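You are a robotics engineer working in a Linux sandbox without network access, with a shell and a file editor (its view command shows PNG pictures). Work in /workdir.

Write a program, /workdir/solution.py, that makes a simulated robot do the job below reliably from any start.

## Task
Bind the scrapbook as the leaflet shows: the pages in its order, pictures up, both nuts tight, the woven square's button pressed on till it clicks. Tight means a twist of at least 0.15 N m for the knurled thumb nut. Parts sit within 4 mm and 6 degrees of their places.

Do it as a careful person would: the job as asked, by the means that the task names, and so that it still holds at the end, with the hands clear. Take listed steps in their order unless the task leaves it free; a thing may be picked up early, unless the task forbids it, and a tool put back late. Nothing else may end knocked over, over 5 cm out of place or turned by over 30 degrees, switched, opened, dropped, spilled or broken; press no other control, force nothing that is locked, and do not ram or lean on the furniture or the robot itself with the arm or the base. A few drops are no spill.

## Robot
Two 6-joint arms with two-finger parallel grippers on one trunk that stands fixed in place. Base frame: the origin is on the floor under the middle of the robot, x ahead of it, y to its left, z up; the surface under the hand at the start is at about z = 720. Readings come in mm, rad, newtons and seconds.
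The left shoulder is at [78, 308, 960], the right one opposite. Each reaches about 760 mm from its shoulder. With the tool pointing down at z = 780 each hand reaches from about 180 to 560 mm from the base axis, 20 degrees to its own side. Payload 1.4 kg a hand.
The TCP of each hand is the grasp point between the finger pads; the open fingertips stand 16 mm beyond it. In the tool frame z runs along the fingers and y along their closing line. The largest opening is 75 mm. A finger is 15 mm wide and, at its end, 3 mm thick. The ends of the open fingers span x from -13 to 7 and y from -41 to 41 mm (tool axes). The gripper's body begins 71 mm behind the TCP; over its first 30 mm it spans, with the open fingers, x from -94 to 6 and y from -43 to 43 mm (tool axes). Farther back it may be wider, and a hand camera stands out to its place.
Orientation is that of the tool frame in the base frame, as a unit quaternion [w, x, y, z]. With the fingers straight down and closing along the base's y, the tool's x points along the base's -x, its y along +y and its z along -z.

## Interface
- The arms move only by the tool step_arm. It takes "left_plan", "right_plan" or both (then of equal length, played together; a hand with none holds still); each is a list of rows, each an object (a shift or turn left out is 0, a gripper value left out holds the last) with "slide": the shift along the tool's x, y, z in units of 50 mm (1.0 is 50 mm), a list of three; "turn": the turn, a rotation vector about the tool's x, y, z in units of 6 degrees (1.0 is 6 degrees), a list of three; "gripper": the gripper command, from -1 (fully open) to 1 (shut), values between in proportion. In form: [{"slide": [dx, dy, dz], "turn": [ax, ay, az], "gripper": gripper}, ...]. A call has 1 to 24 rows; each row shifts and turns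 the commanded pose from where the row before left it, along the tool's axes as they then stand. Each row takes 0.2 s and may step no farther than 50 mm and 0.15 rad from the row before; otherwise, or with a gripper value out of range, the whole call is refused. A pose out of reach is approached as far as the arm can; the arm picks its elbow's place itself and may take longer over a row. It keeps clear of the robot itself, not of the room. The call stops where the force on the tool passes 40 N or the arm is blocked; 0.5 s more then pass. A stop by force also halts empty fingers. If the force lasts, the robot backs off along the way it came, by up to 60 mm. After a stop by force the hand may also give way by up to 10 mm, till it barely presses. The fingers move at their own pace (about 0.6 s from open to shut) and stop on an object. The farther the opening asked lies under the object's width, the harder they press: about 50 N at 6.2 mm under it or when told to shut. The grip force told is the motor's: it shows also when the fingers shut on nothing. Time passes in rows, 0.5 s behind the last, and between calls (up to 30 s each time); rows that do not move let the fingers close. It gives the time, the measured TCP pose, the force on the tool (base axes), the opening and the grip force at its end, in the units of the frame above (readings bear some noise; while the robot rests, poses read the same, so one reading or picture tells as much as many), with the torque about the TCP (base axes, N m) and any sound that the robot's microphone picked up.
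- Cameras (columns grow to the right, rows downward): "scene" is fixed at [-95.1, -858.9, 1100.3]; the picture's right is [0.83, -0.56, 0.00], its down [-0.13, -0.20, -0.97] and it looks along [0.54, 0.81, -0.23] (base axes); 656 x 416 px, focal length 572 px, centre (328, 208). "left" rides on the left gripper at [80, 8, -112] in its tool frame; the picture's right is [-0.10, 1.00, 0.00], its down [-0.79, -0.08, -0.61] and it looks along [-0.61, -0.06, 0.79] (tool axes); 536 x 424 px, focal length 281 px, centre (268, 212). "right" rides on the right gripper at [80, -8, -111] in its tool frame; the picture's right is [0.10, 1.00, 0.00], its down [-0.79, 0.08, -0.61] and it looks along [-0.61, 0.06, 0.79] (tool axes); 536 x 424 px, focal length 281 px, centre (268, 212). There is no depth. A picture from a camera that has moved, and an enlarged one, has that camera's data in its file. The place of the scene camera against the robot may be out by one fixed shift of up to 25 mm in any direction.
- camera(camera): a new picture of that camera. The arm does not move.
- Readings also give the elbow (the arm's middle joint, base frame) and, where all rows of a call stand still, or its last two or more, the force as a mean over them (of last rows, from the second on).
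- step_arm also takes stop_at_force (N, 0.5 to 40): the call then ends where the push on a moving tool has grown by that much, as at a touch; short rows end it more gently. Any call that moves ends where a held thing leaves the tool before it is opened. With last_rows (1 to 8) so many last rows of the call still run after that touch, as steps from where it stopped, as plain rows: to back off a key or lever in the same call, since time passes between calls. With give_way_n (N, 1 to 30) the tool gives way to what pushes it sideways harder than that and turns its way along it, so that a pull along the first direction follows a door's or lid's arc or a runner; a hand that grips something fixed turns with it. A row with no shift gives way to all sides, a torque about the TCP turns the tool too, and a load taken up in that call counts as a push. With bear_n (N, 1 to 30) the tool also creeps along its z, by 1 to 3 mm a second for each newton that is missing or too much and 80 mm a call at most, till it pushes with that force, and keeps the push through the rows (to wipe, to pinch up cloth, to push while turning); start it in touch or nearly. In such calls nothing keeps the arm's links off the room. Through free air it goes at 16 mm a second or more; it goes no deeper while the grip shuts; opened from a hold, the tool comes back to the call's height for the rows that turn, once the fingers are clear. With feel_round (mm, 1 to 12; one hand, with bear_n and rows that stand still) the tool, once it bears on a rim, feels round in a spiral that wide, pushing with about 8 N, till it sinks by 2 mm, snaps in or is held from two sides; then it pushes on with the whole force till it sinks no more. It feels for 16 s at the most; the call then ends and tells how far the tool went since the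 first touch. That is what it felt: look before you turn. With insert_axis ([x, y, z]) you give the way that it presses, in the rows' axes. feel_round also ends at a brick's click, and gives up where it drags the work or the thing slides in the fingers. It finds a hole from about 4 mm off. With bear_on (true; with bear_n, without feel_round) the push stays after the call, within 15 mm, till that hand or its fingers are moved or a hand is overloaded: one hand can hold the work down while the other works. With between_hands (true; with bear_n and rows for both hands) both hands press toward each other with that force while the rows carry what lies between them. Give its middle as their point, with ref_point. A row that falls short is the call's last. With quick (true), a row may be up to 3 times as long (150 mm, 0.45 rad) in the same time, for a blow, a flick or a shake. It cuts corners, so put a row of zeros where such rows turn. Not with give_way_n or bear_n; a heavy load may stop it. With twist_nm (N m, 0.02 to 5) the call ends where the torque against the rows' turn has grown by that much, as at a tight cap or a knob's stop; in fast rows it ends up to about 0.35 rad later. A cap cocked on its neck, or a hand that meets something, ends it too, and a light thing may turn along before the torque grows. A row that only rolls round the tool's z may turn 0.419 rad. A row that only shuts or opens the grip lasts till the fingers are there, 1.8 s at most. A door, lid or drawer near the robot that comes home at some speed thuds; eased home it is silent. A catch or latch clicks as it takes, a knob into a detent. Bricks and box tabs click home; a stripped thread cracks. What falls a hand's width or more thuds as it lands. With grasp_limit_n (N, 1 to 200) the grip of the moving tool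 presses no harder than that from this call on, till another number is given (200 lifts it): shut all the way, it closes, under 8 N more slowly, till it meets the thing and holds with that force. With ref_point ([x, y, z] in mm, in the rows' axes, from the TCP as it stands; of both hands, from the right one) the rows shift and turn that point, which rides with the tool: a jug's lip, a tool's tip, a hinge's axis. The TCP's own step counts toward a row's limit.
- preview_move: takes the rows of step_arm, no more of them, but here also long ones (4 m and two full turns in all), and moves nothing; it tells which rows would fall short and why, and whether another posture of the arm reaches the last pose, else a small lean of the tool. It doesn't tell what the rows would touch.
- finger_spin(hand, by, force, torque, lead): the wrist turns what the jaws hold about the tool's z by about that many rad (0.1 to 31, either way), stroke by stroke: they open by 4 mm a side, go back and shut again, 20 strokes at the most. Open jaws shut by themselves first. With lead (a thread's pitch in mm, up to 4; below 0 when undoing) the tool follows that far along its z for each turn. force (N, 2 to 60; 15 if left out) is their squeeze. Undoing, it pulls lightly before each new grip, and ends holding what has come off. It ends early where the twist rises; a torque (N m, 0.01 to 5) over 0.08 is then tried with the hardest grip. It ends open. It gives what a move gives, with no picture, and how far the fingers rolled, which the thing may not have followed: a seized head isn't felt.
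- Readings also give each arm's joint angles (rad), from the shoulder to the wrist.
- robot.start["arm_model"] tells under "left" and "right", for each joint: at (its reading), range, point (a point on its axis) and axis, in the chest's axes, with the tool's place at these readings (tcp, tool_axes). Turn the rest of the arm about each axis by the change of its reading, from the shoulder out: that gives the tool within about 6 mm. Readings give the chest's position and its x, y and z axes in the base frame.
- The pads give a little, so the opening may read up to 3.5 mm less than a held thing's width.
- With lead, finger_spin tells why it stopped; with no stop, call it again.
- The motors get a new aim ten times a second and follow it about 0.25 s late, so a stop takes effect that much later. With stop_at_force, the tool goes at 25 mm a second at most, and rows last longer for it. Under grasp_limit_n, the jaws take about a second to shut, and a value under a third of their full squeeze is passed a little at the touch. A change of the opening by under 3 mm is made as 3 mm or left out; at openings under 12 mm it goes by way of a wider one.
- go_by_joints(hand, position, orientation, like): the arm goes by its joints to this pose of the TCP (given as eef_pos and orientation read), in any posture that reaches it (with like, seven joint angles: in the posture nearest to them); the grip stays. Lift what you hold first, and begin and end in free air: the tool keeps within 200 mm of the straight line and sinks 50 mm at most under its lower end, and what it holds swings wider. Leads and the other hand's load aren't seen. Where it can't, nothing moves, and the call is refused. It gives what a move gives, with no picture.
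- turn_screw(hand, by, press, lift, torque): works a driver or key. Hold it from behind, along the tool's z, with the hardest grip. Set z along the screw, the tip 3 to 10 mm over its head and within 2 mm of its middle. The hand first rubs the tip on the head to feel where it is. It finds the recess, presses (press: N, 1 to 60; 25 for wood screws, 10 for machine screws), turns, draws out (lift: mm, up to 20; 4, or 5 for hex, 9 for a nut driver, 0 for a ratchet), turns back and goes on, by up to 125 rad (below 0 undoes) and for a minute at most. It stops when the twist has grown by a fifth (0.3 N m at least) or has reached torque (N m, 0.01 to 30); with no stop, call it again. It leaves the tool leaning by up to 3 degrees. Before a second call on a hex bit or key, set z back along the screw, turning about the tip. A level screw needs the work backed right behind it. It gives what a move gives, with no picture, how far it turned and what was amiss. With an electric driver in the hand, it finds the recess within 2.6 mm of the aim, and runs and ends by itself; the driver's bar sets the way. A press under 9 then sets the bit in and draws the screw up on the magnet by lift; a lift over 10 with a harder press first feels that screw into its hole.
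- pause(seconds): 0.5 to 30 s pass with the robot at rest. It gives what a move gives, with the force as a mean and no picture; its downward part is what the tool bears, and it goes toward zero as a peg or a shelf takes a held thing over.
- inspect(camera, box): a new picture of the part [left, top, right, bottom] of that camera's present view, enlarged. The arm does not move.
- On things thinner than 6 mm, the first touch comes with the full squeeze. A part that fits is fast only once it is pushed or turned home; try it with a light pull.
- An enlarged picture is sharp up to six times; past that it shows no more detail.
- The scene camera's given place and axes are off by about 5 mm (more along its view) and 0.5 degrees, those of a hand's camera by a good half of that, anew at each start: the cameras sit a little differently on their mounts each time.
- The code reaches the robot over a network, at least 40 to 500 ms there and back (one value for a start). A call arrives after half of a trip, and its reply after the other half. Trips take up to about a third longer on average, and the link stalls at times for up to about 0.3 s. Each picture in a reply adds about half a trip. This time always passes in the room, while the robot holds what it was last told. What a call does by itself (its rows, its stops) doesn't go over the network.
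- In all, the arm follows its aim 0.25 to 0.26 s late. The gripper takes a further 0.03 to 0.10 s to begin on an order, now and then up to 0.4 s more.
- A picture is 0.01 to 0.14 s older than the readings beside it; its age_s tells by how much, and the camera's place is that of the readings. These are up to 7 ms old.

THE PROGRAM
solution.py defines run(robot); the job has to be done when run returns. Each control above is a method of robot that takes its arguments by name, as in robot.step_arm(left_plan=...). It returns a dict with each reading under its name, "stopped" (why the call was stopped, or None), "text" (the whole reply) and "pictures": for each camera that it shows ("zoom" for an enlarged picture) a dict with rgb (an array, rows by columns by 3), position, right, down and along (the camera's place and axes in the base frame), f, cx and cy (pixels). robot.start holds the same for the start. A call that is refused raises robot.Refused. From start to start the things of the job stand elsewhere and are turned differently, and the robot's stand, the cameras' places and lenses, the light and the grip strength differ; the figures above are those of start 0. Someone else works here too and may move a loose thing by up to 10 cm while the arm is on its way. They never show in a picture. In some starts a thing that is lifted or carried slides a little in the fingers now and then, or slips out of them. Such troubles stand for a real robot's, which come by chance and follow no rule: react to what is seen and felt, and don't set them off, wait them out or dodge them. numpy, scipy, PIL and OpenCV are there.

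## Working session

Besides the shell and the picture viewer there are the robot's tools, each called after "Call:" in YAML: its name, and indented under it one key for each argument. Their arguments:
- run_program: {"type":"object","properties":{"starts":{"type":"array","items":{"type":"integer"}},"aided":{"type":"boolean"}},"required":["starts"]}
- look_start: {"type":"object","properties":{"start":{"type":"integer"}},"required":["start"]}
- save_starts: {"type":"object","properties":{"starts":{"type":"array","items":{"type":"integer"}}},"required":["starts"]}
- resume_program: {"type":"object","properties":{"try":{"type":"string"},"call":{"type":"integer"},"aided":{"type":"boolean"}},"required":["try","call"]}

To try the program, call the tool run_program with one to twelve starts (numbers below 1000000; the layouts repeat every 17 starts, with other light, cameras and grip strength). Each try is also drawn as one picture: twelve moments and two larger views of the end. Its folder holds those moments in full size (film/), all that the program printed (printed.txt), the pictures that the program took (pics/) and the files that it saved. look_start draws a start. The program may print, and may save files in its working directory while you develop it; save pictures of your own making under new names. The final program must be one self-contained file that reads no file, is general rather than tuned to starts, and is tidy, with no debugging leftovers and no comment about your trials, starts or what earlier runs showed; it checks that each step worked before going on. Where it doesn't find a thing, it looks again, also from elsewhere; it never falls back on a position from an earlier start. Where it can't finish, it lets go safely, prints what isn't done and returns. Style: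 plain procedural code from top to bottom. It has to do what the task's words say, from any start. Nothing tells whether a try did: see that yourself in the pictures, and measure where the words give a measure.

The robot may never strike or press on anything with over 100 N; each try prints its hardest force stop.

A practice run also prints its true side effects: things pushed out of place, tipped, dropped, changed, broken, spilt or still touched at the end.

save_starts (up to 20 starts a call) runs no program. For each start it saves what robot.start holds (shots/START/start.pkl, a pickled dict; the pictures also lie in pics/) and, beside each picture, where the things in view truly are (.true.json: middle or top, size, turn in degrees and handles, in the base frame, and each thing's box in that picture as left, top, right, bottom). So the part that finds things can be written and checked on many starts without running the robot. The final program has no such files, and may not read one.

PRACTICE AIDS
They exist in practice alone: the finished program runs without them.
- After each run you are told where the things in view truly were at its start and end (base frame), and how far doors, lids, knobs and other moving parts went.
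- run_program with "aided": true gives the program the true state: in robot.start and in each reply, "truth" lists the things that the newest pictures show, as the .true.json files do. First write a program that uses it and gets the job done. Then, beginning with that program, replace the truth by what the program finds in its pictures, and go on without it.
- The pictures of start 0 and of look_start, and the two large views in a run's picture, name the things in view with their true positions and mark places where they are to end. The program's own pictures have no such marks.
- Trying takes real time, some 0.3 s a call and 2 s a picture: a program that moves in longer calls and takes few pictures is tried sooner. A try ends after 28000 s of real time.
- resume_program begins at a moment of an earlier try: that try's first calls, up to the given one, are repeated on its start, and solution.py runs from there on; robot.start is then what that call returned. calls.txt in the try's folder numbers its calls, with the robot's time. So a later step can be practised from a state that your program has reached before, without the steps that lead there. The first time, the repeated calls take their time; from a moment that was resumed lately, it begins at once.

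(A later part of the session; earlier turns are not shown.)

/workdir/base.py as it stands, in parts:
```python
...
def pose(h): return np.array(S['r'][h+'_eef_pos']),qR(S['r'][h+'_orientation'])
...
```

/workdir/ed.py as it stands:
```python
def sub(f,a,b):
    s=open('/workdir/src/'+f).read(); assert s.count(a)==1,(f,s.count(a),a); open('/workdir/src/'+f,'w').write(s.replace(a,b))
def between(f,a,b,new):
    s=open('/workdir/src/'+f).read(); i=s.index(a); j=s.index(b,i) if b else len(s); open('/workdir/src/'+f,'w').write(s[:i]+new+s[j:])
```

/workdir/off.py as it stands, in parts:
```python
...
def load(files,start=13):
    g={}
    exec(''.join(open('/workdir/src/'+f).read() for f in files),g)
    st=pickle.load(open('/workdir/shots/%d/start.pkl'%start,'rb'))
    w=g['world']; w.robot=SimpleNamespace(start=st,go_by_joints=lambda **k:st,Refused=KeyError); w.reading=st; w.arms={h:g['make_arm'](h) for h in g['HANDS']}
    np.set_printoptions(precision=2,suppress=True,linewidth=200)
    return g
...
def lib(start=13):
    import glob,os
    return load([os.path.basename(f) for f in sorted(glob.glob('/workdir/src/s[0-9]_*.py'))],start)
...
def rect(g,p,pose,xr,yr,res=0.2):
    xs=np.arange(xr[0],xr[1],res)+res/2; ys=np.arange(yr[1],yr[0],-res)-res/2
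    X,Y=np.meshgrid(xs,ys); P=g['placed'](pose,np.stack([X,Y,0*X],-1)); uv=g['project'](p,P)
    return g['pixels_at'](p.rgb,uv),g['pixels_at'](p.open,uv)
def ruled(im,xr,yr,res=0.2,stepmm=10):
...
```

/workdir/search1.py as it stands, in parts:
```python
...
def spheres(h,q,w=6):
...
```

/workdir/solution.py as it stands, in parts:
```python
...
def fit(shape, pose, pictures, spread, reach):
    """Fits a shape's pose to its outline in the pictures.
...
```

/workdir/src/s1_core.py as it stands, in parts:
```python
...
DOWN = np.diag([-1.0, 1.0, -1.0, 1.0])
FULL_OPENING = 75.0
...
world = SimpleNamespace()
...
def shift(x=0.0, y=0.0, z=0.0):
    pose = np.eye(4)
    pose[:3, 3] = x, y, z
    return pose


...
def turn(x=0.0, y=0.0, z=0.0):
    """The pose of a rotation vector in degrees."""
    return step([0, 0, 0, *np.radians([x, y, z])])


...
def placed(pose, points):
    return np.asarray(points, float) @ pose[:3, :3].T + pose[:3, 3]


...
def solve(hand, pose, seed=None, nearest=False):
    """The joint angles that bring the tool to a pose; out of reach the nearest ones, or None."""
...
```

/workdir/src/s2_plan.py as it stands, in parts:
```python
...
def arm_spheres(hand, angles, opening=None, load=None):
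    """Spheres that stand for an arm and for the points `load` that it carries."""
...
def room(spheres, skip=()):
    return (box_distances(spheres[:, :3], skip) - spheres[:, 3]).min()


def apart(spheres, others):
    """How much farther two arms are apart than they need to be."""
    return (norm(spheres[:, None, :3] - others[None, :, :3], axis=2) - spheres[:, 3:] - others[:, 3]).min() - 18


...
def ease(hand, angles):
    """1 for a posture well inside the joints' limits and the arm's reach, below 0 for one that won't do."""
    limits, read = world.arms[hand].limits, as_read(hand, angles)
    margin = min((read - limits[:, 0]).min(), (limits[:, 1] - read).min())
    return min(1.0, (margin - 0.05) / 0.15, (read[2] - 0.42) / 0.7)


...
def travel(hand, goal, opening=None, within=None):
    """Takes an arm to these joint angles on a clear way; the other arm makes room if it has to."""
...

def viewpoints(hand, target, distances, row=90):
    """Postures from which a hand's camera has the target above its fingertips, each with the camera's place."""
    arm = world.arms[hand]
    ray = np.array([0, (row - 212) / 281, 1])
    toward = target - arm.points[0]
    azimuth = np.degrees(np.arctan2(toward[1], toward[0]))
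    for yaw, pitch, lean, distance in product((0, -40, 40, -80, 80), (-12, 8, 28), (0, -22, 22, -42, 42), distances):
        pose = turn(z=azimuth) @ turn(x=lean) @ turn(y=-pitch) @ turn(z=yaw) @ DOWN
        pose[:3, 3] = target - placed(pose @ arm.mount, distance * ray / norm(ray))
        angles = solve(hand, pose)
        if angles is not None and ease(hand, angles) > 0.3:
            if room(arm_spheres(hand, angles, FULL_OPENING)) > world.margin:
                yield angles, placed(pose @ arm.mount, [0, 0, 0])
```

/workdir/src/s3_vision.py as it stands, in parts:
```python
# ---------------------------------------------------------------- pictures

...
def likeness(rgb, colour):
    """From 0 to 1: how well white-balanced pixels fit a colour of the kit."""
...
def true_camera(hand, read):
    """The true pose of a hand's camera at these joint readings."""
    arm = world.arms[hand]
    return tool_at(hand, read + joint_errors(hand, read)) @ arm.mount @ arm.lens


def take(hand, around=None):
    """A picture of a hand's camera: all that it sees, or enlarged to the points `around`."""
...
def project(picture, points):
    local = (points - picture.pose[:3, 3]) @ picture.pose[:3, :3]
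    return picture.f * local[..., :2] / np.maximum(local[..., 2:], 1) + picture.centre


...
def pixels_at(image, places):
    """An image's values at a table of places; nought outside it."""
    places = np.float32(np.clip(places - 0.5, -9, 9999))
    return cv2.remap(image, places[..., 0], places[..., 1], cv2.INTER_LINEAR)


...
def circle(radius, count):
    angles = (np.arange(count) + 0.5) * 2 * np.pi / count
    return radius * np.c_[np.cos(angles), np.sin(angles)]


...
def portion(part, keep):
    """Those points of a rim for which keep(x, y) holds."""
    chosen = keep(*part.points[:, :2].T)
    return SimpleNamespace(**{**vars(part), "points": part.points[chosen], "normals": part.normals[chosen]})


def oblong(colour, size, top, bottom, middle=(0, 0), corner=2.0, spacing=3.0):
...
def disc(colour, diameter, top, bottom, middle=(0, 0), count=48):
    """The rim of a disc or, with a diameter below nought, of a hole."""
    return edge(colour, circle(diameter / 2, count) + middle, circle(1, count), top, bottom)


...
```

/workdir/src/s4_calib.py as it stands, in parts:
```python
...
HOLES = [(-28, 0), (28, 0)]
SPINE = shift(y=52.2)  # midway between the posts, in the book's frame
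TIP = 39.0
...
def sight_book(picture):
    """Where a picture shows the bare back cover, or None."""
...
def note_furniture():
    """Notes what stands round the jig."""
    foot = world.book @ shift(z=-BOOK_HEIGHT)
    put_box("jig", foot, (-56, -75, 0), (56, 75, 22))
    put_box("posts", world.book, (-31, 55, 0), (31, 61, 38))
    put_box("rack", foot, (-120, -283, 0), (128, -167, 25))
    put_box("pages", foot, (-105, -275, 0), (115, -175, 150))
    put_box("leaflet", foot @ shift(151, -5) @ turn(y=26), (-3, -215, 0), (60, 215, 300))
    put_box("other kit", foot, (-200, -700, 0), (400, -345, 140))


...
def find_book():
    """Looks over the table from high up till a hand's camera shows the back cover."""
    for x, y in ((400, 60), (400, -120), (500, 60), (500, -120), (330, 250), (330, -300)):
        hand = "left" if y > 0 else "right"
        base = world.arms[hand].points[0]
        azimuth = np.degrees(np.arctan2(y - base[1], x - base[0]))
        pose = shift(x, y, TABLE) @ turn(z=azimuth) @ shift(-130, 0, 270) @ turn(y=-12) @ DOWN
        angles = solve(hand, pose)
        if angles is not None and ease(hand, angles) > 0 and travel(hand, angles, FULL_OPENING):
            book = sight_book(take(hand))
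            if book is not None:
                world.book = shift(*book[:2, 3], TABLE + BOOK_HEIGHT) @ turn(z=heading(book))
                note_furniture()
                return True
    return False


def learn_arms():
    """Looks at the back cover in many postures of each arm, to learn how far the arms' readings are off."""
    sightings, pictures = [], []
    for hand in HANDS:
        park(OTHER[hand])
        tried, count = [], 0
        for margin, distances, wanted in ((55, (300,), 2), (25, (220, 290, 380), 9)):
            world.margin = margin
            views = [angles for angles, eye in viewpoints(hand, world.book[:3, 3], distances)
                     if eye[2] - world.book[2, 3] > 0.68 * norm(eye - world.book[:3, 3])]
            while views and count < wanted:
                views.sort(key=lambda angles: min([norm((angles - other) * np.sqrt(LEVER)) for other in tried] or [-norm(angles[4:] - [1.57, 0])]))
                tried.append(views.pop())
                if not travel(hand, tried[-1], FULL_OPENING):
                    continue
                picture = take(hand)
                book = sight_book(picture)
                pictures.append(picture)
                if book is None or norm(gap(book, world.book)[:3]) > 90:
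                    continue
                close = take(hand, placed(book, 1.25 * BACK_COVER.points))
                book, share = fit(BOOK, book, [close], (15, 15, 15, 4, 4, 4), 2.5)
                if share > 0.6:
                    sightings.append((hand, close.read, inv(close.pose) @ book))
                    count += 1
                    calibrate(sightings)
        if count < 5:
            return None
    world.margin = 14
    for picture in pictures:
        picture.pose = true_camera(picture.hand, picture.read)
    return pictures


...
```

View /tmp/m.png

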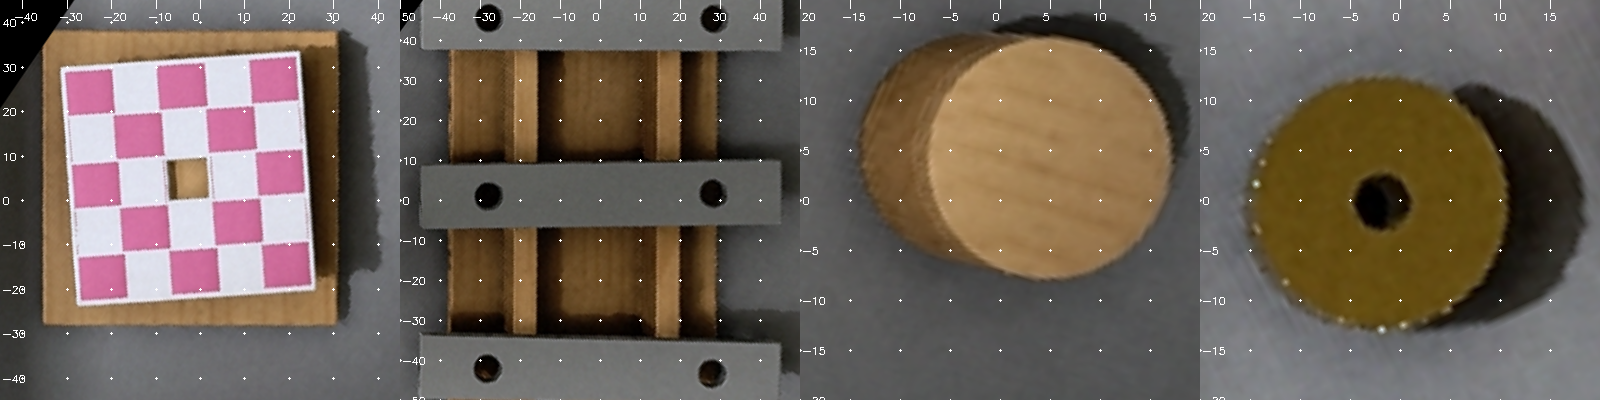

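```bash
cd /workdir && cat >> src/s3_vision.py <<'E'


def grid(origin, xs, ys, yaws=(0,), pose=np.eye(4)):
    """Poses of a part that stands like `pose`, shifted and turned in the frame `origin`."""
    turned = np.array([turn(z=yaw) @ pose for yaw in yaws])
    poses = np.tile(turned, (len(xs) * len(ys), 1, 1))
    poses[:, :2, 3] += np.repeat(list(product(xs, ys)), len(yaws), axis=0)
    return origin @ poses


def scan(shape, poses, picture, inset=1.5):
    """From 0 to 1 for each pose: how well the picture shows the shape there."""
    rgb = cv2.blur(picture.rgb, (2, 2))
    colours = {part.colour for part in shape}
    layers = {colour: np.dstack([rgb, likeness(rgb, colour)]) for colour in colours}
    scores = np.zeros(len(poses))
    middles = project(picture, placed(np.eye(4), poses[:, :3, :3] @ shape[0].points.mean(0) + poses[:, :3, 3]))
    in_view = np.flatnonzero((np.abs(middles - np.array(rgb.shape[1::-1]) / 2) < np.array(rgb.shape[1::-1]) / 2 + 30).all(1))
    for chosen in np.array_split(in_view, len(in_view) // 20000 + 1) if len(in_view) else []:
        total, seen, count = 0, 0, 0
        for part in shape:
            every = slice(None, None, max(1, len(part.points) // 20))
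            points, normals = part.points[every], inset * part.normals[every]
            places = [project(picture, spots @ poses[chosen, :3, :3].swapaxes(1, 2) + poses[chosen, None, :3, 3])
                      for spots in (points - normals, points + normals, points + normals - [0, 0, part.depth])]
            inner, *outers = (pixels_at(layers[part.colour], spots) for spots in places)
            contrast = np.max([np.clip(12 * norm(inner[..., :3] - outer[..., :3], axis=2)
                                       / (inner[..., :3].max(2) + outer[..., :3].max(2) + 40), 0, 1)
                               * (1 - 0.7 * outer[..., 3] * (part.colour != "grey")) for outer in outers], axis=0)
            visible = pixels_at(picture.open, places[0]) * pixels_at(picture.open, places[1])
            total, seen, count = total + (inner[..., 3] * contrast * visible).sum(1), seen + visible.sum(1), count + len(points)
        scores[chosen] = total / np.maximum(seen, 0.75 * count)
    return scores


def peaks(poses, scores, least, spacing=12):
    """The best poses that lie apart from each other, with their scores."""
    found = []
    for index in np.argsort(-scores)[:np.count_nonzero(scores > least)]:
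        if all(norm(poses[index, :3, 3] - pose[:3, 3]) > spacing for pose, _ in found):
            found.append((poses[index], scores[index]))
    return found

E
cat > src/s5_parts.py <<'E'
# ---------------------------------------------------------------- the parts

# A part's frame lies on its underside, midway between its holes or in its middle, with the book's axes once bound.
PAGES = ("red", "orange", "yellow", "green", "purple")
SPINE_EDGE = 12.0
UPRIGHT = turn(z=90) @ turn(x=-90)  # how pages stand in the rack: holes down, picture toward the robot


def holes(colour, top):
    return [disc(colour, -7.3, top, top, hole, 20) for hole in HOLES]


def page_shape(colour):
    return [oblong(colour, (90, 130), 2, 0, (0, SPINE_EDGE - 65)), *holes(colour, 2)]


SHAPES = {
    **{colour: page_shape(colour) for colour in PAGES},
    "cover": [oblong("teal", (96, 133), 3, 0, (0, -SPINE[1, 3])), *holes("teal", 3)],
    "spacer": [oblong("grey", (90, 16), 3, 0), *holes("grey", 3)],
    "nut": [disc("brass", 25, 12, 4), disc("brass", -5.5, 12, 12, count=12)],
    "square": [oblong("pink", (10.4, 10.4), 3, 3, (10.4 * i, 10.4 * j), 1.5, 4)
               for i, j in product(range(-2, 3), repeat=2) if (i + j) % 2 == 0 and (i or j)],
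    "button": [disc("wood", 24, 11, 0)]}

E
cat > an8.py <<'E'
from off import *
import time
g=lib(); globals().update(g); D=pickle.load(open('/tmp/D.pkl','rb'))
TR={0:(395,-133),12:(495,17),1:(345,-83),8:(445,-83)}
print(UPRIGHT)
for s,(w,P) in D.items():
    vars(world).update(w); B=world.book; T={}
    for p in P:
        for t in p.truth: T[(t['name'],tuple(t['centre']))]=t
    print('start',s,[(n.split()[-1],c[0]-TR[s][0],c[1]-TR[s][1]) for n,c in T if 'nut' in n or 'button' in n or 'square' in n])
    for kind in sys.argv[1:]:
        t=time.time()
        if kind in('nut','button'): G=grid(B@shift(z=-18),np.arange(-300,300,3),np.arange(-200,400,3))
        if kind=='spacer': G=grid(B@shift(z=-4),np.arange(10,70,2.5),np.arange(90,340,1.5),np.arange(-8,9,4))
        if kind=='square': G=grid(B@shift(z=-2),np.arange(-130,-20,3),np.arange(220,340,3),np.arange(-45,45,6))
        if kind in PAGES+('cover',): G=grid(B@shift(z=0),np.arange(-130,140,2),np.arange(-245,-205,2),(0,),UPRIGHT)
        C=[]
        for i,p in enumerate(P):
            if p.f>400: continue
            sc=scan(SHAPES[kind],G,p)
            C+=[(inv(B)@q,v,i+1) for q,v in peaks(G,sc,0.25)[:7]]
        C.sort(key=lambda r:-r[1]); groups=[]
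        for q,v,i in C:
            for gr in groups:
                if norm(gr[0][0][:2,3]-q[:2,3])<10: gr.append((q,v,i)); break
            else: groups.append([(q,v,i)])
        print(' ',kind,'%.1fs'%(time.time()-t),' '.join('(%.0f,%.0f) %.2f/%.2f n%d p%d|'%(*gr[0][0][:2,3],gr[0][1],gr[min(1,len(gr)-1)][1],len(gr),gr[0][2]) for gr in groups[:7 if kind=='spacer' else 4 if kind=='nut' else 3]))
E
python3 an8.py nut button spacer square red orange yellow green purple cover
```

```text
[[ 0. -0. -1.  0.]
 [ 1.  0.  0.  0.]
 [ 0. -1.  0.  0.]
 [ 0.  0.  0.  1.]]
start 0 [('square', -75.0, 280.0), ('button', 165.0, 305.0), ('nut', -84.0, -72.0), ('nut', 81.0, -79.0)]
  nut 8.5s (81,-77) 0.90/0.82 n24 p50| (-84,-74) 0.89/0.89 n18 p23| (261,-53) 0.68/0.68 n1 p25| (-87,-62) 0.68/0.68 n1 p40|
  button 11.0s (171,310) 0.99/0.92 n3 p44| (9,199) 0.92/0.84 n5 p27| (162,304) 0.91/0.83 n4 p27|
  spacer 11.6s (40,129) 1.00/1.00 n23 p4| (38,264) 1.00/1.00 n10 p40| (38,172) 1.00/1.00 n18 p46| (40,306) 1.00/0.95 n11 p1| (40,216) 1.00/0.99 n12 p42| (13,93) 0.70/0.68 n7 p46| (20,312) 0.69/0.64 n2 p23|
  square 10.2s (-76,280) 0.71/0.71 n8 p21| (-88,295) 0.52/0.45 n4 p40| (-76,304) 0.49/0.39 n3 p1|
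  red 1.0s 
  orange 1.0s (98,-225) 0.36/0.26 n2 p54| (-94,-225) 0.34/0.33 n6 p13| (8,-221) 0.34/0.34 n1 p52|
  yellow 1.0s (48,-213) 0.27/0.27 n1 p38| (86,-243) 0.26/0.26 n1 p48| (68,-215) 0.25/0.25 n1 p38|
  green 1.0s 
  purple 1.1s (-52,-237) 0.37/0.37 n1 p29| (-52,-219) 0.32/0.32 n1 p29|
  cover 1.0s 
start 12 [('square', -79.0, 280.0), ('button', -45.0, 172.0), ('nut', -151.0, 107.0), ('nut', -144.0, -113.0)]
  nut 8.6s (-144,-113) 0.85/0.82 n13 p29| (-153,106) 0.85/0.82 n16 p20| (285,-68) 0.52/0.52 n1 p20| (264,-50) 0.51/0.51 n1 p54|
  button 9.6s (-153,109) 0.98/0.98 n16 p20| (15,199) 0.93/0.84 n10 p35| (-144,-113) 0.92/0.88 n11 p1|
  spacer 13.8s (40,258) 1.00/1.00 n11 p42| (40,214) 1.00/1.00 n18 p42| (38,128) 1.00/0.99 n25 p22| (40,171) 1.00/0.99 n21 p42| (40,303) 0.99/0.99 n8 p42| (45,318) 0.75/0.75 n1 p48| (60,126) 0.74/0.61 n7 p22|
  square 15.9s (-79,280) 0.90/0.86 n8 p40| (-100,280) 0.51/0.49 n5 p4| (-70,268) 0.40/0.40 n4 p4|
  red 0.8s 
  orange 0.8s (110,-245) 0.30/0.30 n1 p16| (-100,-235) 0.29/0.29 n1 p6| (72,-223) 0.28/0.28 n1 p6|
  yellow 0.8s (44,-217) 0.26/0.26 n1 p50|
  green 0.8s 
  purple 0.8s (42,-221) 0.26/0.26 n1 p48|
  cover 0.8s 
start 1 [('square', -75.0, 280.0), ('button', 120.0, 313.0), ('nut', -86.0, 99.0), ('nut', 213.0, 330.0)]
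  nut 8.8s (-84,100) 0.91/0.87 n19 p13| (213,331) 0.69/0.62 n6 p43| (267,-119) 0.67/0.67 n1 p39| (279,49) 0.56/0.56 n1 p19|
  button 10.8s (123,310) 0.95/0.93 n6 p26| (216,334) 0.94/0.91 n9 p1| (201,319) 0.91/0.85 n5 p22|
  spacer 16.0s (38,258) 1.00/1.00 n16 p5| (40,216) 1.00/1.00 n18 p43| (32,165) 1.00/0.99 n21 p43| (40,304) 1.00/0.99 n15 p47| (40,124) 0.99/0.98 n21 p53| (18,334) 0.83/0.83 n1 p22| (62,321) 0.82/0.70 n2 p11|
  square 11.7s (-76,283) 0.85/0.70 n9 p47| (-88,292) 0.51/0.44 n5 p41| (-85,271) 0.49/0.28 n2 p47|
  red 1.1s (82,-231) 0.28/0.26 n2 p53|
  orange 1.1s (98,-245) 0.37/0.37 n1 p17| (-90,-223) 0.35/0.28 n4 p37| (-8,-245) 0.35/0.35 n1 p39|
  yellow 1.1s (92,-243) 0.30/0.30 n1 p37| (68,-229) 0.30/0.29 n2 p49| (50,-223) 0.28/0.28 n1 p37|
  green 1.0s (136,-245) 0.25/0.25 n1 p49|
  purple 1.0s (-56,-243) 0.26/0.26 n1 p26| (-54,-225) 0.25/0.25 n1 p26|
  cover 1.0s (120,-241) 0.31/0.31 n1 p13| (120,-217) 0.31/0.31 n1 p13| (118,-229) 0.28/0.28 n1 p13|
start 8 [('square', -75.0, 280.0), ('button', -146.0, 207.0), ('nut', 18.0, 342.0), ('nut', -138.0, 45.0)]
  nut 9.3s (-141,46) 0.77/0.74 n15 p39| (18,343) 0.71/0.61 n9 p41| (192,-50) 0.50/0.43 n3 p32| (9,334) 0.49/0.29 n2 p39|
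  button 11.2s (-138,46) 0.97/0.95 n12 p39| (21,343) 0.93/0.91 n9 p1| (12,295) 0.89/0.88 n5 p7|
  spacer 15.3s (40,260) 1.00/1.00 n14 p16| (40,216) 1.00/1.00 n15 p43| (40,304) 1.00/0.99 n11 p41| (40,128) 1.00/0.99 n23 p47| (40,172) 1.00/0.99 n21 p16| (68,322) 0.84/0.84 n1 p7| (22,320) 0.76/0.67 n3 p7|
  square 13.5s (-76,280) 0.67/0.61 n9 p1| (-64,271) 0.42/0.32 n4 p41| (-76,301) 0.38/0.34 n3 p41|
  red 1.0s (138,-239) 0.26/0.26 n1 p51|
  orange 1.0s (-60,-213) 0.36/0.36 n1 p49| (-4,-243) 0.33/0.25 n2 p33| (-46,-245) 0.33/0.25 n2 p53|
  yellow 1.0s (56,-233) 0.29/0.29 n1 p37| (84,-239) 0.28/0.28 n1 p2| (44,-233) 0.28/0.28 n1 p37|
  green 1.0s (130,-241) 0.26/0.26 n1 p51|
  purple 1.0s (26,-239) 0.29/0.29 n1 p2| (42,-245) 0.29/0.29 n1 p49| (12,-237) 0.27/0.27 n1 p37|
  cover 1.0s (120,-225) 0.27/0.27 n1 p20|
```

```bash
cd /workdir && cat > an9.py <<'E'
from off import *
g=lib(); globals().update(g); D=pickle.load(open('/tmp/D.pkl','rb'))
ims=[]
for s,c,x,n in ((0,'orange',-96,49),(0,'orange',-96,48),(12,'orange',-96,49),(1,'orange',-96,49),(0,'red',72,51)):
    w,P=D[s]; p=P[n-1]; pose=w['book']@shift(x,-225,0)@UPRIGHT
    top=[portion(SHAPES[c][0],lambda x,y:y<-40)]
    pose,sh=fit(top,pose,[p],(5,1,5,1,1,1),6); print(sh,(inv(w['book'])@pose)[:3,3])
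    ims.append(ruled(rect(g,p,pose@shift(z=(2 if n!=48 else 5)),(-50,50),(-140,20),.28)[0],(-50,50),(-140,20),.28))
cv2.imwrite('/tmp/m.png',np.hstack(ims))
E
python3 an9.py
```

```text
0.53125 [ -95.8  -223.1    -1.52]
0.59375 [ -94.57 -224.76   -1.89]
0.5760869565217391 [ -96.21 -225.42   -1.02]
0.0 [ -96. -225.    0.]
0.4020618556701031 [  71.92 -222.05   -2.18]
```

View /tmp/m.png

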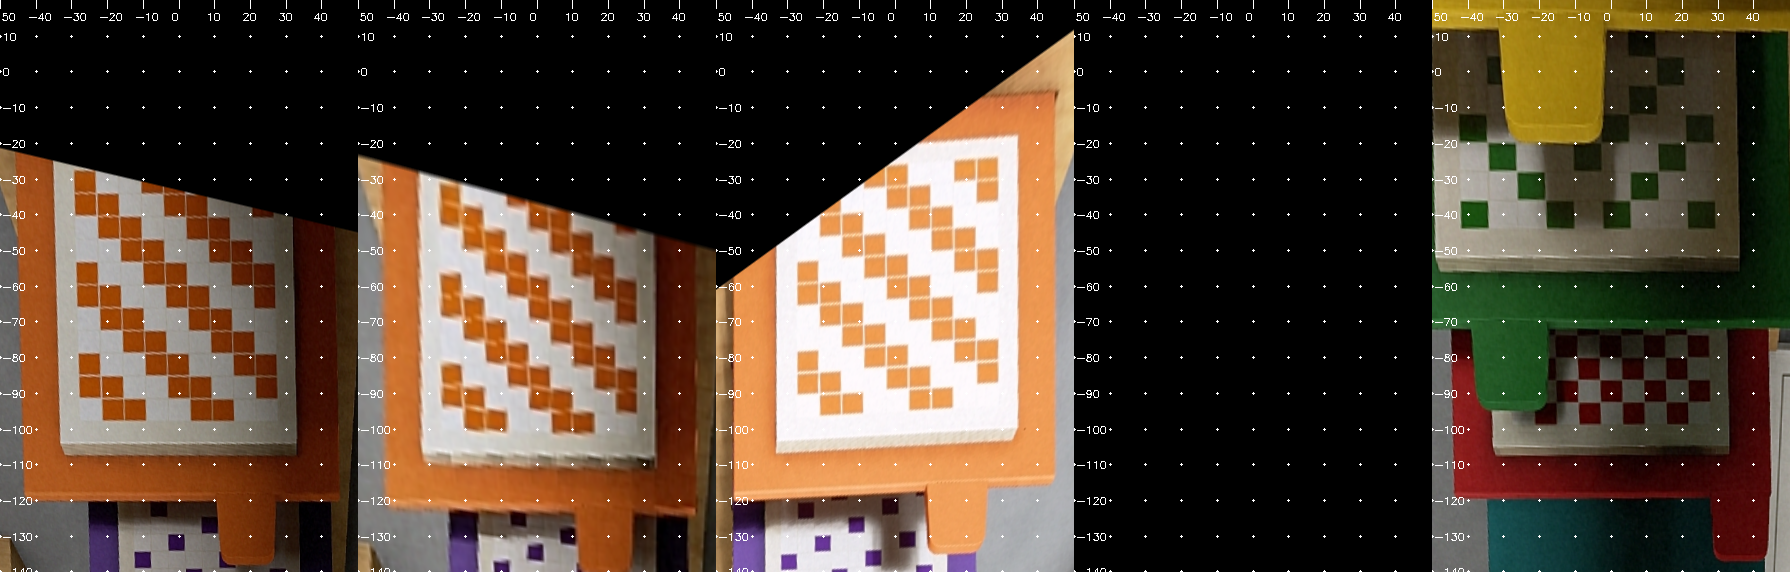

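```bash
cd /workdir
python3 - <<'E'
import ed
ed.between('s2_plan.py','def viewpoints','# ---------------------------------------------------------------- pictures' if False else None,'''def viewpoints(hand, target, distances):
    """Postures from which a hand's camera has the target above its fingertips, each with the camera's place."""
    arm = world.arms[hand]
    ray = np.array([0, -0.43, 1])
    toward = target - arm.points[0]
    azimuth = np.degrees(np.arctan2(toward[1], toward[0]))
    for yaw, pitch, lean, distance in product((0, -40, 40, -80, 80), (-12, 8, 28), (0, -22, 22, -42, 42), distances):
        pose = turn(z=azimuth) @ turn(x=lean) @ turn(y=-pitch) @ turn(z=yaw) @ DOWN
        pose[:3, 3] = target - placed(pose @ arm.mount, distance * ray / norm(ray))
        angles = solve(hand, pose)
        if angles is not None and ease(hand, angles) > 0.3:
            if room(arm_spheres(hand, angles, FULL_OPENING)) > world.margin:
                yield angles, placed(pose @ arm.mount, [0, 0, 0])


def in_sight(eye, points, spheres):
    """The share of the points that none of the spheres hides from `eye`."""
    lengths = norm(points - eye, axis=1)
    along = (spheres[:, :3] - eye) @ ((points - eye) / lengths[:, None]).T
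    beside = norm(spheres[:, :3] - eye, axis=1, keepdims=True) ** 2 - along ** 2
    return 1 - ((beside < spheres[:, 3:] ** 2) & (along > 0) & (along < lengths)).any(0).mean()


def look(hand, target, offset, worker=None, points=None):
    """Brings a hand's camera as near as it can to `offset` from the target.

    With `worker`, the spheres of the other arm at its work, it keeps clear of them and has the points in sight.
    """
    views = []
    for angles, eye in viewpoints(hand, target, norm(offset) * np.array([1, 1.25])):
        cost = norm(eye - target - offset) + 60 * (1 - ease(hand, angles))
        if worker is not None:
            if apart(arm_spheres(hand, angles, FULL_OPENING), worker) < 8:
                continue
            cost += 500 * (1 - in_sight(eye, points, worker))
        views.append((cost, angles))
    return any(travel(hand, angles, FULL_OPENING) for _, angles in sorted(views, key=lambda view: view[0])[:4])


''')
ed.sub('s4_calib.py','(-31, 55, 0), (31, 61, 38)','(-31, 49, 0), (31, 55, TIP)')
ed.sub('s4_calib.py','(-56, -75, 0), (56, 75, 22)','(-56, -75, 0), (56, 75, 19)')
ed.sub('s4_calib.py','    for picture in pictures:\n        picture.pose = true_camera(picture.hand, picture.read)\n    return pictures','    return True')
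ed.sub('s4_calib.py','                pictures.append(picture)\n','')
ed.sub('s4_calib.py','sightings, pictures = [], []','sightings = []')
ed.sub('s4_calib.py','''                picture = take(hand)
                book = sight_book(picture)
''','''                book = sight_book(take(hand))
''')
ed.sub('s4_calib.py','            return None\n    world.margin = 14','            return False\n    world.margin = 14')
E
cat > src/s5_parts.py <<'E'
# ---------------------------------------------------------------- the parts and where to look for them

# A part's frame lies on its underside, midway between its holes or in its middle, with the book's axes once bound.
PAGES = ("red", "orange", "yellow", "green", "purple")
FORE_EDGE = -118.0
UPRIGHT = turn(z=90) @ turn(x=-90)  # how pages stand in the rack: holes down, picture toward the robot


def holes(colour, top):
    return [disc(colour, -7.3, top, top, hole, 24) for hole in HOLES]


def page_shape(colour):
    tab = 36 - 18 * PAGES.index(colour)
    block = oblong(colour, (66, 86), 2, 5, (0, FORE_EDGE + 55))
    block.normals *= -1
    return [portion(oblong(colour, (90, 130), 2, 0, (0, FORE_EDGE + 65)),
                    lambda x, y: (y > FORE_EDGE + 1) | (abs(x - tab) > 10)),
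            portion(oblong(colour, (16, 13), 2, 0, (tab, FORE_EDGE - 6.5), 3, 2), lambda x, y: y < FORE_EDGE - 1),
            block, *holes(colour, 2)]


SHAPES = {
    **{colour: page_shape(colour) for colour in PAGES},
    "cover": [oblong("teal", (96, 133), 3, 0, (0, -SPINE[1, 3])), *holes("teal", 3)],
    "spacer": [oblong("grey", (90, 16), 3, 0), *holes("grey", 3)],
    "nut": [disc("brass", 25, 12, 4), disc("brass", -5.5, 12, 12, count=12)],
    "square": [oblong("pink", (10.4, 10.4), 3, 3, (10.4 * i, 10.4 * j), 1.5, 4)
               for i, j in product(range(-2, 3), repeat=2) if (i + j) % 2 == 0 and (i or j)],
    "button": [disc("wood", 24, 11, 0)]}


def points_of(shape):
    return np.vstack([part.points for part in shape])


def around(shape, pose, border=8.0):
    """The corners of a box round a shape."""
    points = points_of(shape)
    return placed(pose, list(product(*zip(points.min(0) - border, points.max(0) + border))))


def find_in_rack(kind):
    """The pose of a page or of the front cover in the rack, or None."""
    shape = [portion(part, lambda x, y: y < -90) for part in SHAPES[kind][:-3 if kind in PAGES else 1]]
    poses = grid(world.book, np.arange(-140, 150, 1.5), np.arange(-245, -204, 2), pose=UPRIGHT)
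    for x, offset in ((-10, (-150, 0, 230)), (60, (-150, 0, 230)), (-80, (-150, 0, 230)), (0, (-110, -90, 230))):
        if not look("right", placed(world.book, [x, -225, 110]), np.array(offset)):
            continue
        for pose, score in peaks(poses, scan(shape, poses, take("right")), 0.4)[:2]:
            close = take("right", around(shape, pose))
            pose, share = fit(shape, pose, [close], (5, 1.5, 5, 2, 2, 1), 4)
            print(kind, "score %.2f share %.2f" % (score, share), (inv(world.book) @ pose)[:3, 3])
            if share > 0.45:
                return pose
    return None

E
cat > an10.py <<'E'
from off import *
g=lib(); globals().update(g); D=pickle.load(open('/tmp/D.pkl','rb'))
for s,(w,P) in D.items():
    vars(world).update(w); B=world.book
    G=grid(world.book, np.arange(-140, 150, 1.5), np.arange(-245, -204, 2), pose=UPRIGHT)
    for kind in PAGES+('cover',):
        shape = [portion(part, lambda x, y: y < -90) for part in SHAPES[kind][:-3 if kind in PAGES else 1]]
        out=''
        for p in P[-8:-4:2]:
            out+=' || eye%s '%np.round((inv(B)@p.pose)[:3,3])
            for q,v in peaks(G,scan(shape,G,p),.25)[:2]:
                q2,sh=fit(shape,q,[p],(5,1.5,5,2,2,1),4); out+='(%.0f,%.0f) %.2f %.2f '%(*(inv(B)@q2)[:2,3],v,sh)
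        print(s,kind,out)
E
python3 an10.py
```

```text
0 red  || eye[-243. -190.  291.] (68,-223) 0.73 0.46 (73,-223) 0.42 0.49  || eye[-125. -204.  288.] (71,-221) 0.74 0.55 (67,-221) 0.32 0.54 
0 orange  || eye[-243. -190.  291.] (-97,-222) 0.81 0.59 (-127,-207) 0.40 0.25  || eye[-125. -204.  288.] 
0 yellow  || eye[-243. -190.  291.] (-16,-222) 0.77 0.46 (-11,-223) 0.29 0.49  || eye[-125. -204.  288.] (-10,-223) 0.84 0.66 (-32,-218) 0.38 0.11 
0 green  || eye[-243. -190.  291.] (27,-224) 0.67 0.45 (3,-235) 0.33 0.15  || eye[-125. -204.  288.] (30,-222) 0.75 0.49 (15,-235) 0.33 0.15 
0 purple  || eye[-243. -190.  291.] (-58,-222) 0.73 0.57 (-63,-221) 0.31 0.55  || eye[-125. -204.  288.] 
0 cover  || eye[-243. -190.  291.] (121,-225) 0.81 0.66 (121,-208) 0.57 0.40  || eye[-125. -204.  288.] (120,-224) 0.95 0.61 (123,-241) 0.60 0.30 
12 red  || eye[-235. -271.  291.] (65,-227) 0.67 0.54 (59,-228) 0.35 0.54  || eye[-118. -261.  290.] (70,-228) 0.70 0.69 (68,-217) 0.31 0.27 
12 orange  || eye[-235. -271.  291.] (-99,-225) 0.27 0.49  || eye[-118. -261.  290.] 
12 yellow  || eye[-235. -271.  291.] (-17,-227) 0.70 0.45  || eye[-118. -261.  290.] (-12,-231) 0.76 0.62 (-14,-245) 0.35 0.34 
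12 green  || eye[-235. -271.  291.] (25,-229) 0.70 0.50 (3,-245) 0.31 0.14  || eye[-118. -261.  290.] (30,-229) 0.78 0.58 (15,-246) 0.32 0.16 
12 purple  || eye[-235. -271.  291.] (-56,-228) 0.73 0.51 (-78,-225) 0.31 0.14  || eye[-118. -261.  290.] 
12 cover  || eye[-235. -271.  291.] (119,-235) 0.79 0.58 (118,-216) 0.74 0.52  || eye[-118. -261.  290.] (119,-228) 0.88 0.64 (121,-215) 0.59 0.43 
1 red  || eye[-164.   69.  262.]  || eye[-127. -227.  288.] (70,-226) 0.80 0.51 (67,-213) 0.30 0.27 
1 orange  || eye[-164.   69.  262.]  || eye[-127. -227.  288.] 
1 yellow  || eye[-164.   69.  262.] (-19,-216) 0.39 0.38 (-23,-211) 0.27 0.53  || eye[-127. -227.  288.] (-12,-228) 0.80 0.55 (-36,-224) 0.34 0.17 
1 green  || eye[-164.   69.  262.]  || eye[-127. -227.  288.] (30,-228) 0.72 0.55 (13,-233) 0.35 0.18 
1 purple  || eye[-164.   69.  262.] (-61,-213) 0.26 0.53  || eye[-127. -227.  288.] 
1 cover  || eye[-164.   69.  262.]  || eye[-127. -227.  288.] (120,-227) 0.88 0.64 (121,-240) 0.62 0.40 
8 red  || eye[-240. -224.  294.] (70,-222) 0.65 0.36 (59,-227) 0.34 0.49  || eye[-121. -224.  291.] (73,-223) 0.79 0.55 (48,-230) 0.35 0.23 
8 orange  || eye[-240. -224.  294.] (-98,-223) 0.78 0.51 (-138,-219) 0.46 0.22  || eye[-121. -224.  291.] 
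8 yellow  || eye[-240. -224.  294.] (-17,-226) 0.66 0.41 (-11,-226) 0.30 0.43  || eye[-121. -224.  291.] (-13,-226) 0.84 0.58 (-22,-244) 0.41 0.20 
8 green  || eye[-240. -224.  294.] (24,-227) 0.70 0.31 (4,-239) 0.32 0.14  || eye[-121. -224.  291.] (30,-225) 0.80 0.54 (15,-237) 0.34 0.16 
8 purple  || eye[-240. -224.  294.] (-55,-226) 0.74 0.57 (-75,-219) 0.36 0.16  || eye[-121. -224.  291.] 
8 cover  || eye[-240. -224.  294.] (121,-225) 0.81 0.61 (121,-241) 0.61 0.45  || eye[-121. -224.  291.] (119,-223) 0.97 0.64 (120,-235) 0.60 0.37 
```

```bash
cd /workdir && cat > an11.py <<'E'
from off import *
g=lib(); globals().update(g); D=pickle.load(open('/tmp/D.pkl','rb'))
X={'red':71,'orange':-97,'yellow':-12,'green':30,'purple':-55}
N={0:((81,-79),(-84,-72),(165,305)),12:((-151,107),(-144,-113),(-45,172)),1:((-86,99),(213,330),(120,313)),8:((18,342),(-138,45),(-146,207))}
def hsv(p,P):
    uv=project(p,P)[None]; o=pixels_at(p.open,uv)[0]>.9
    if o.sum()<len(P)*.6: return None
    return np.median(cv2.cvtColor(pixels_at(p.rgb,uv),cv2.COLOR_RGB2HSV)[0][o],0)
f=lambda L:' '.join('%d/%.2f/%d'%tuple(v) for v in L if v is not None)
for s,(w,P) in D.items():
    vars(world).update(w); B=world.book
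    for c,x in X.items():
        print(s,c,f([hsv(p,placed(B@shift(x,-225,0)@UPRIGHT,[(u,-113,2) for u in range(-40,41,4)])) for p in P[-8:-4]]),end='; ')
    print()
    for (x,y),n in zip(N[s],('nut','nut','button')):
        L=[hsv(p,placed(B@shift(x,y,-6),np.c_[circle(7,12),np.zeros(12)])) for p in P]; L=[v for v in L if v is not None]
        print('  ',n,f(L[::max(1,len(L)//9)]))
    print('   pink',f([hsv(p,placed(B@shift(-75,280,1),np.c_[circle(14.7,4),np.zeros(4)])) for p in P[-16:-12]]))
E
python3 an11.py
```

```text
0 red 0/0.91/57 1/0.91/77 1/0.89/70; 0 orange 24/0.83/185 23/0.89/147; 0 yellow 46/0.71/168 45/0.85/136 46/0.85/166 45/0.90/157; 0 green 111/0.60/68 119/0.64/62 118/0.71/58; 0 purple 269/0.54/93 267/0.62/73; 
   nut 42/0.55/157 44/0.76/131 43/0.72/168 43/0.67/171 43/0.66/181 43/0.77/126 43/0.70/157 42/0.71/164 42/0.71/169 42/0.78/134
   nut 40/0.72/110 37/0.80/127 39/0.79/144 41/0.77/154 40/0.77/127 43/0.72/161 42/0.81/110 42/0.69/167 43/0.73/149 40/0.31/159 41/0.77/115 42/0.84/97
   button 33/0.47/168 33/0.24/161 33/0.43/185 34/0.33/181 41/0.15/32 34/0.34/176 33/0.45/227 33/0.49/173 33/0.45/200 33/0.49/153
   pink 294/0.19/230 299/0.25/220
12 red 2/0.64/135 1/0.65/143 357/0.64/212 357/0.65/218; 12 orange 32/0.50/255 27/0.53/249; 12 yellow 54/0.42/251 51/0.49/234 51/0.54/245 51/0.47/251; 12 green 101/0.35/169 109/0.35/143 129/0.44/176 130/0.44/191; 12 purple 265/0.38/208 265/0.43/213; 
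   nut 44/0.70/149 220/0.15/204 42/0.75/123 42/0.77/110 42/0.74/154 42/0.71/167 42/0.73/159 42/0.72/150 42/0.74/121 43/0.71/160
   nut 38/0.75/143 41/0.75/122 36/0.81/99 42/0.76/119 37/0.73/114 40/0.78/120 86/0.03/248 42/0.71/170 43/0.66/188 42/0.68/189 49/0.50/233 42/0.71/160 39/0.72/161 40/0.73/148 42/0.72/149 43/0.72/156
   button 39/0.36/199 40/0.34/194 39/0.34/175 40/0.36/194 40/0.28/247 40/0.30/229 40/0.26/227 40/0.30/246 41/0.25/250 39/0.25/235 40/0.28/230 40/0.35/186 40/0.34/199 40/0.36/207 41/0.33/183 39/0.20/246 39/0.16/218
   pink 327/0.22/194 324/0.24/206
1 red 1/0.85/111 359/0.88/96; 1 orange ; 1 yellow 45/0.83/170 45/0.85/159; 1 green 121/0.52/94 123/0.56/88; 1 purple ; 
   nut 42/0.78/109 42/0.80/113 43/0.71/154 42/0.89/76 43/0.79/120 41/0.80/110 43/0.76/141 42/0.78/118 43/0.74/133
   nut 43/0.67/159 41/0.43/185 43/0.64/200 42/0.56/189 43/0.59/192 41/0.47/178 42/0.50/177 43/0.67/175 44/0.67/188 43/0.69/168 42/0.54/193
   button 38/0.39/189 37/0.19/43 35/0.32/193 39/0.21/71 36/0.21/206 36/0.03/77 39/0.35/225 38/0.32/220 48/0.11/43 37/0.34/213 38/0.19/209 38/0.27/210 39/0.37/201 34/0.43/199 34/0.39/179
   pink 333/0.46/162 335/0.51/146
8 red 356/0.77/79 357/0.82/104 357/0.83/120; 8 orange 21/0.85/149 21/0.84/168; 8 yellow 45/0.65/176 46/0.77/191 45/0.77/166 46/0.80/198; 8 green 113/0.42/86 121/0.45/102 124/0.49/99 128/0.50/123; 8 purple 267/0.52/91 264/0.53/117; 
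   nut 43/0.66/193 41/0.52/168 42/0.64/183 42/0.62/194 40/0.44/154 40/0.50/208 41/0.42/175 42/0.56/188 43/0.54/211 43/0.65/198 43/0.67/178 41/0.53/190
   nut 42/0.68/161 42/0.69/167 47/0.02/255 41/0.66/174 46/0.58/216 42/0.70/154 43/0.61/212 42/0.69/153 42/0.69/174 49/0.52/234 42/0.66/181 41/0.70/150 43/0.65/209 42/0.70/160 42/0.73/143 42/0.70/165 41/0.75/141
   button 40/0.33/233 40/0.28/240 41/0.33/214 41/0.29/252 39/0.18/217 41/0.29/250 45/0.21/248 40/0.31/244 38/0.36/222 40/0.28/242
   pink 325/0.34/238 329/0.41/222
```

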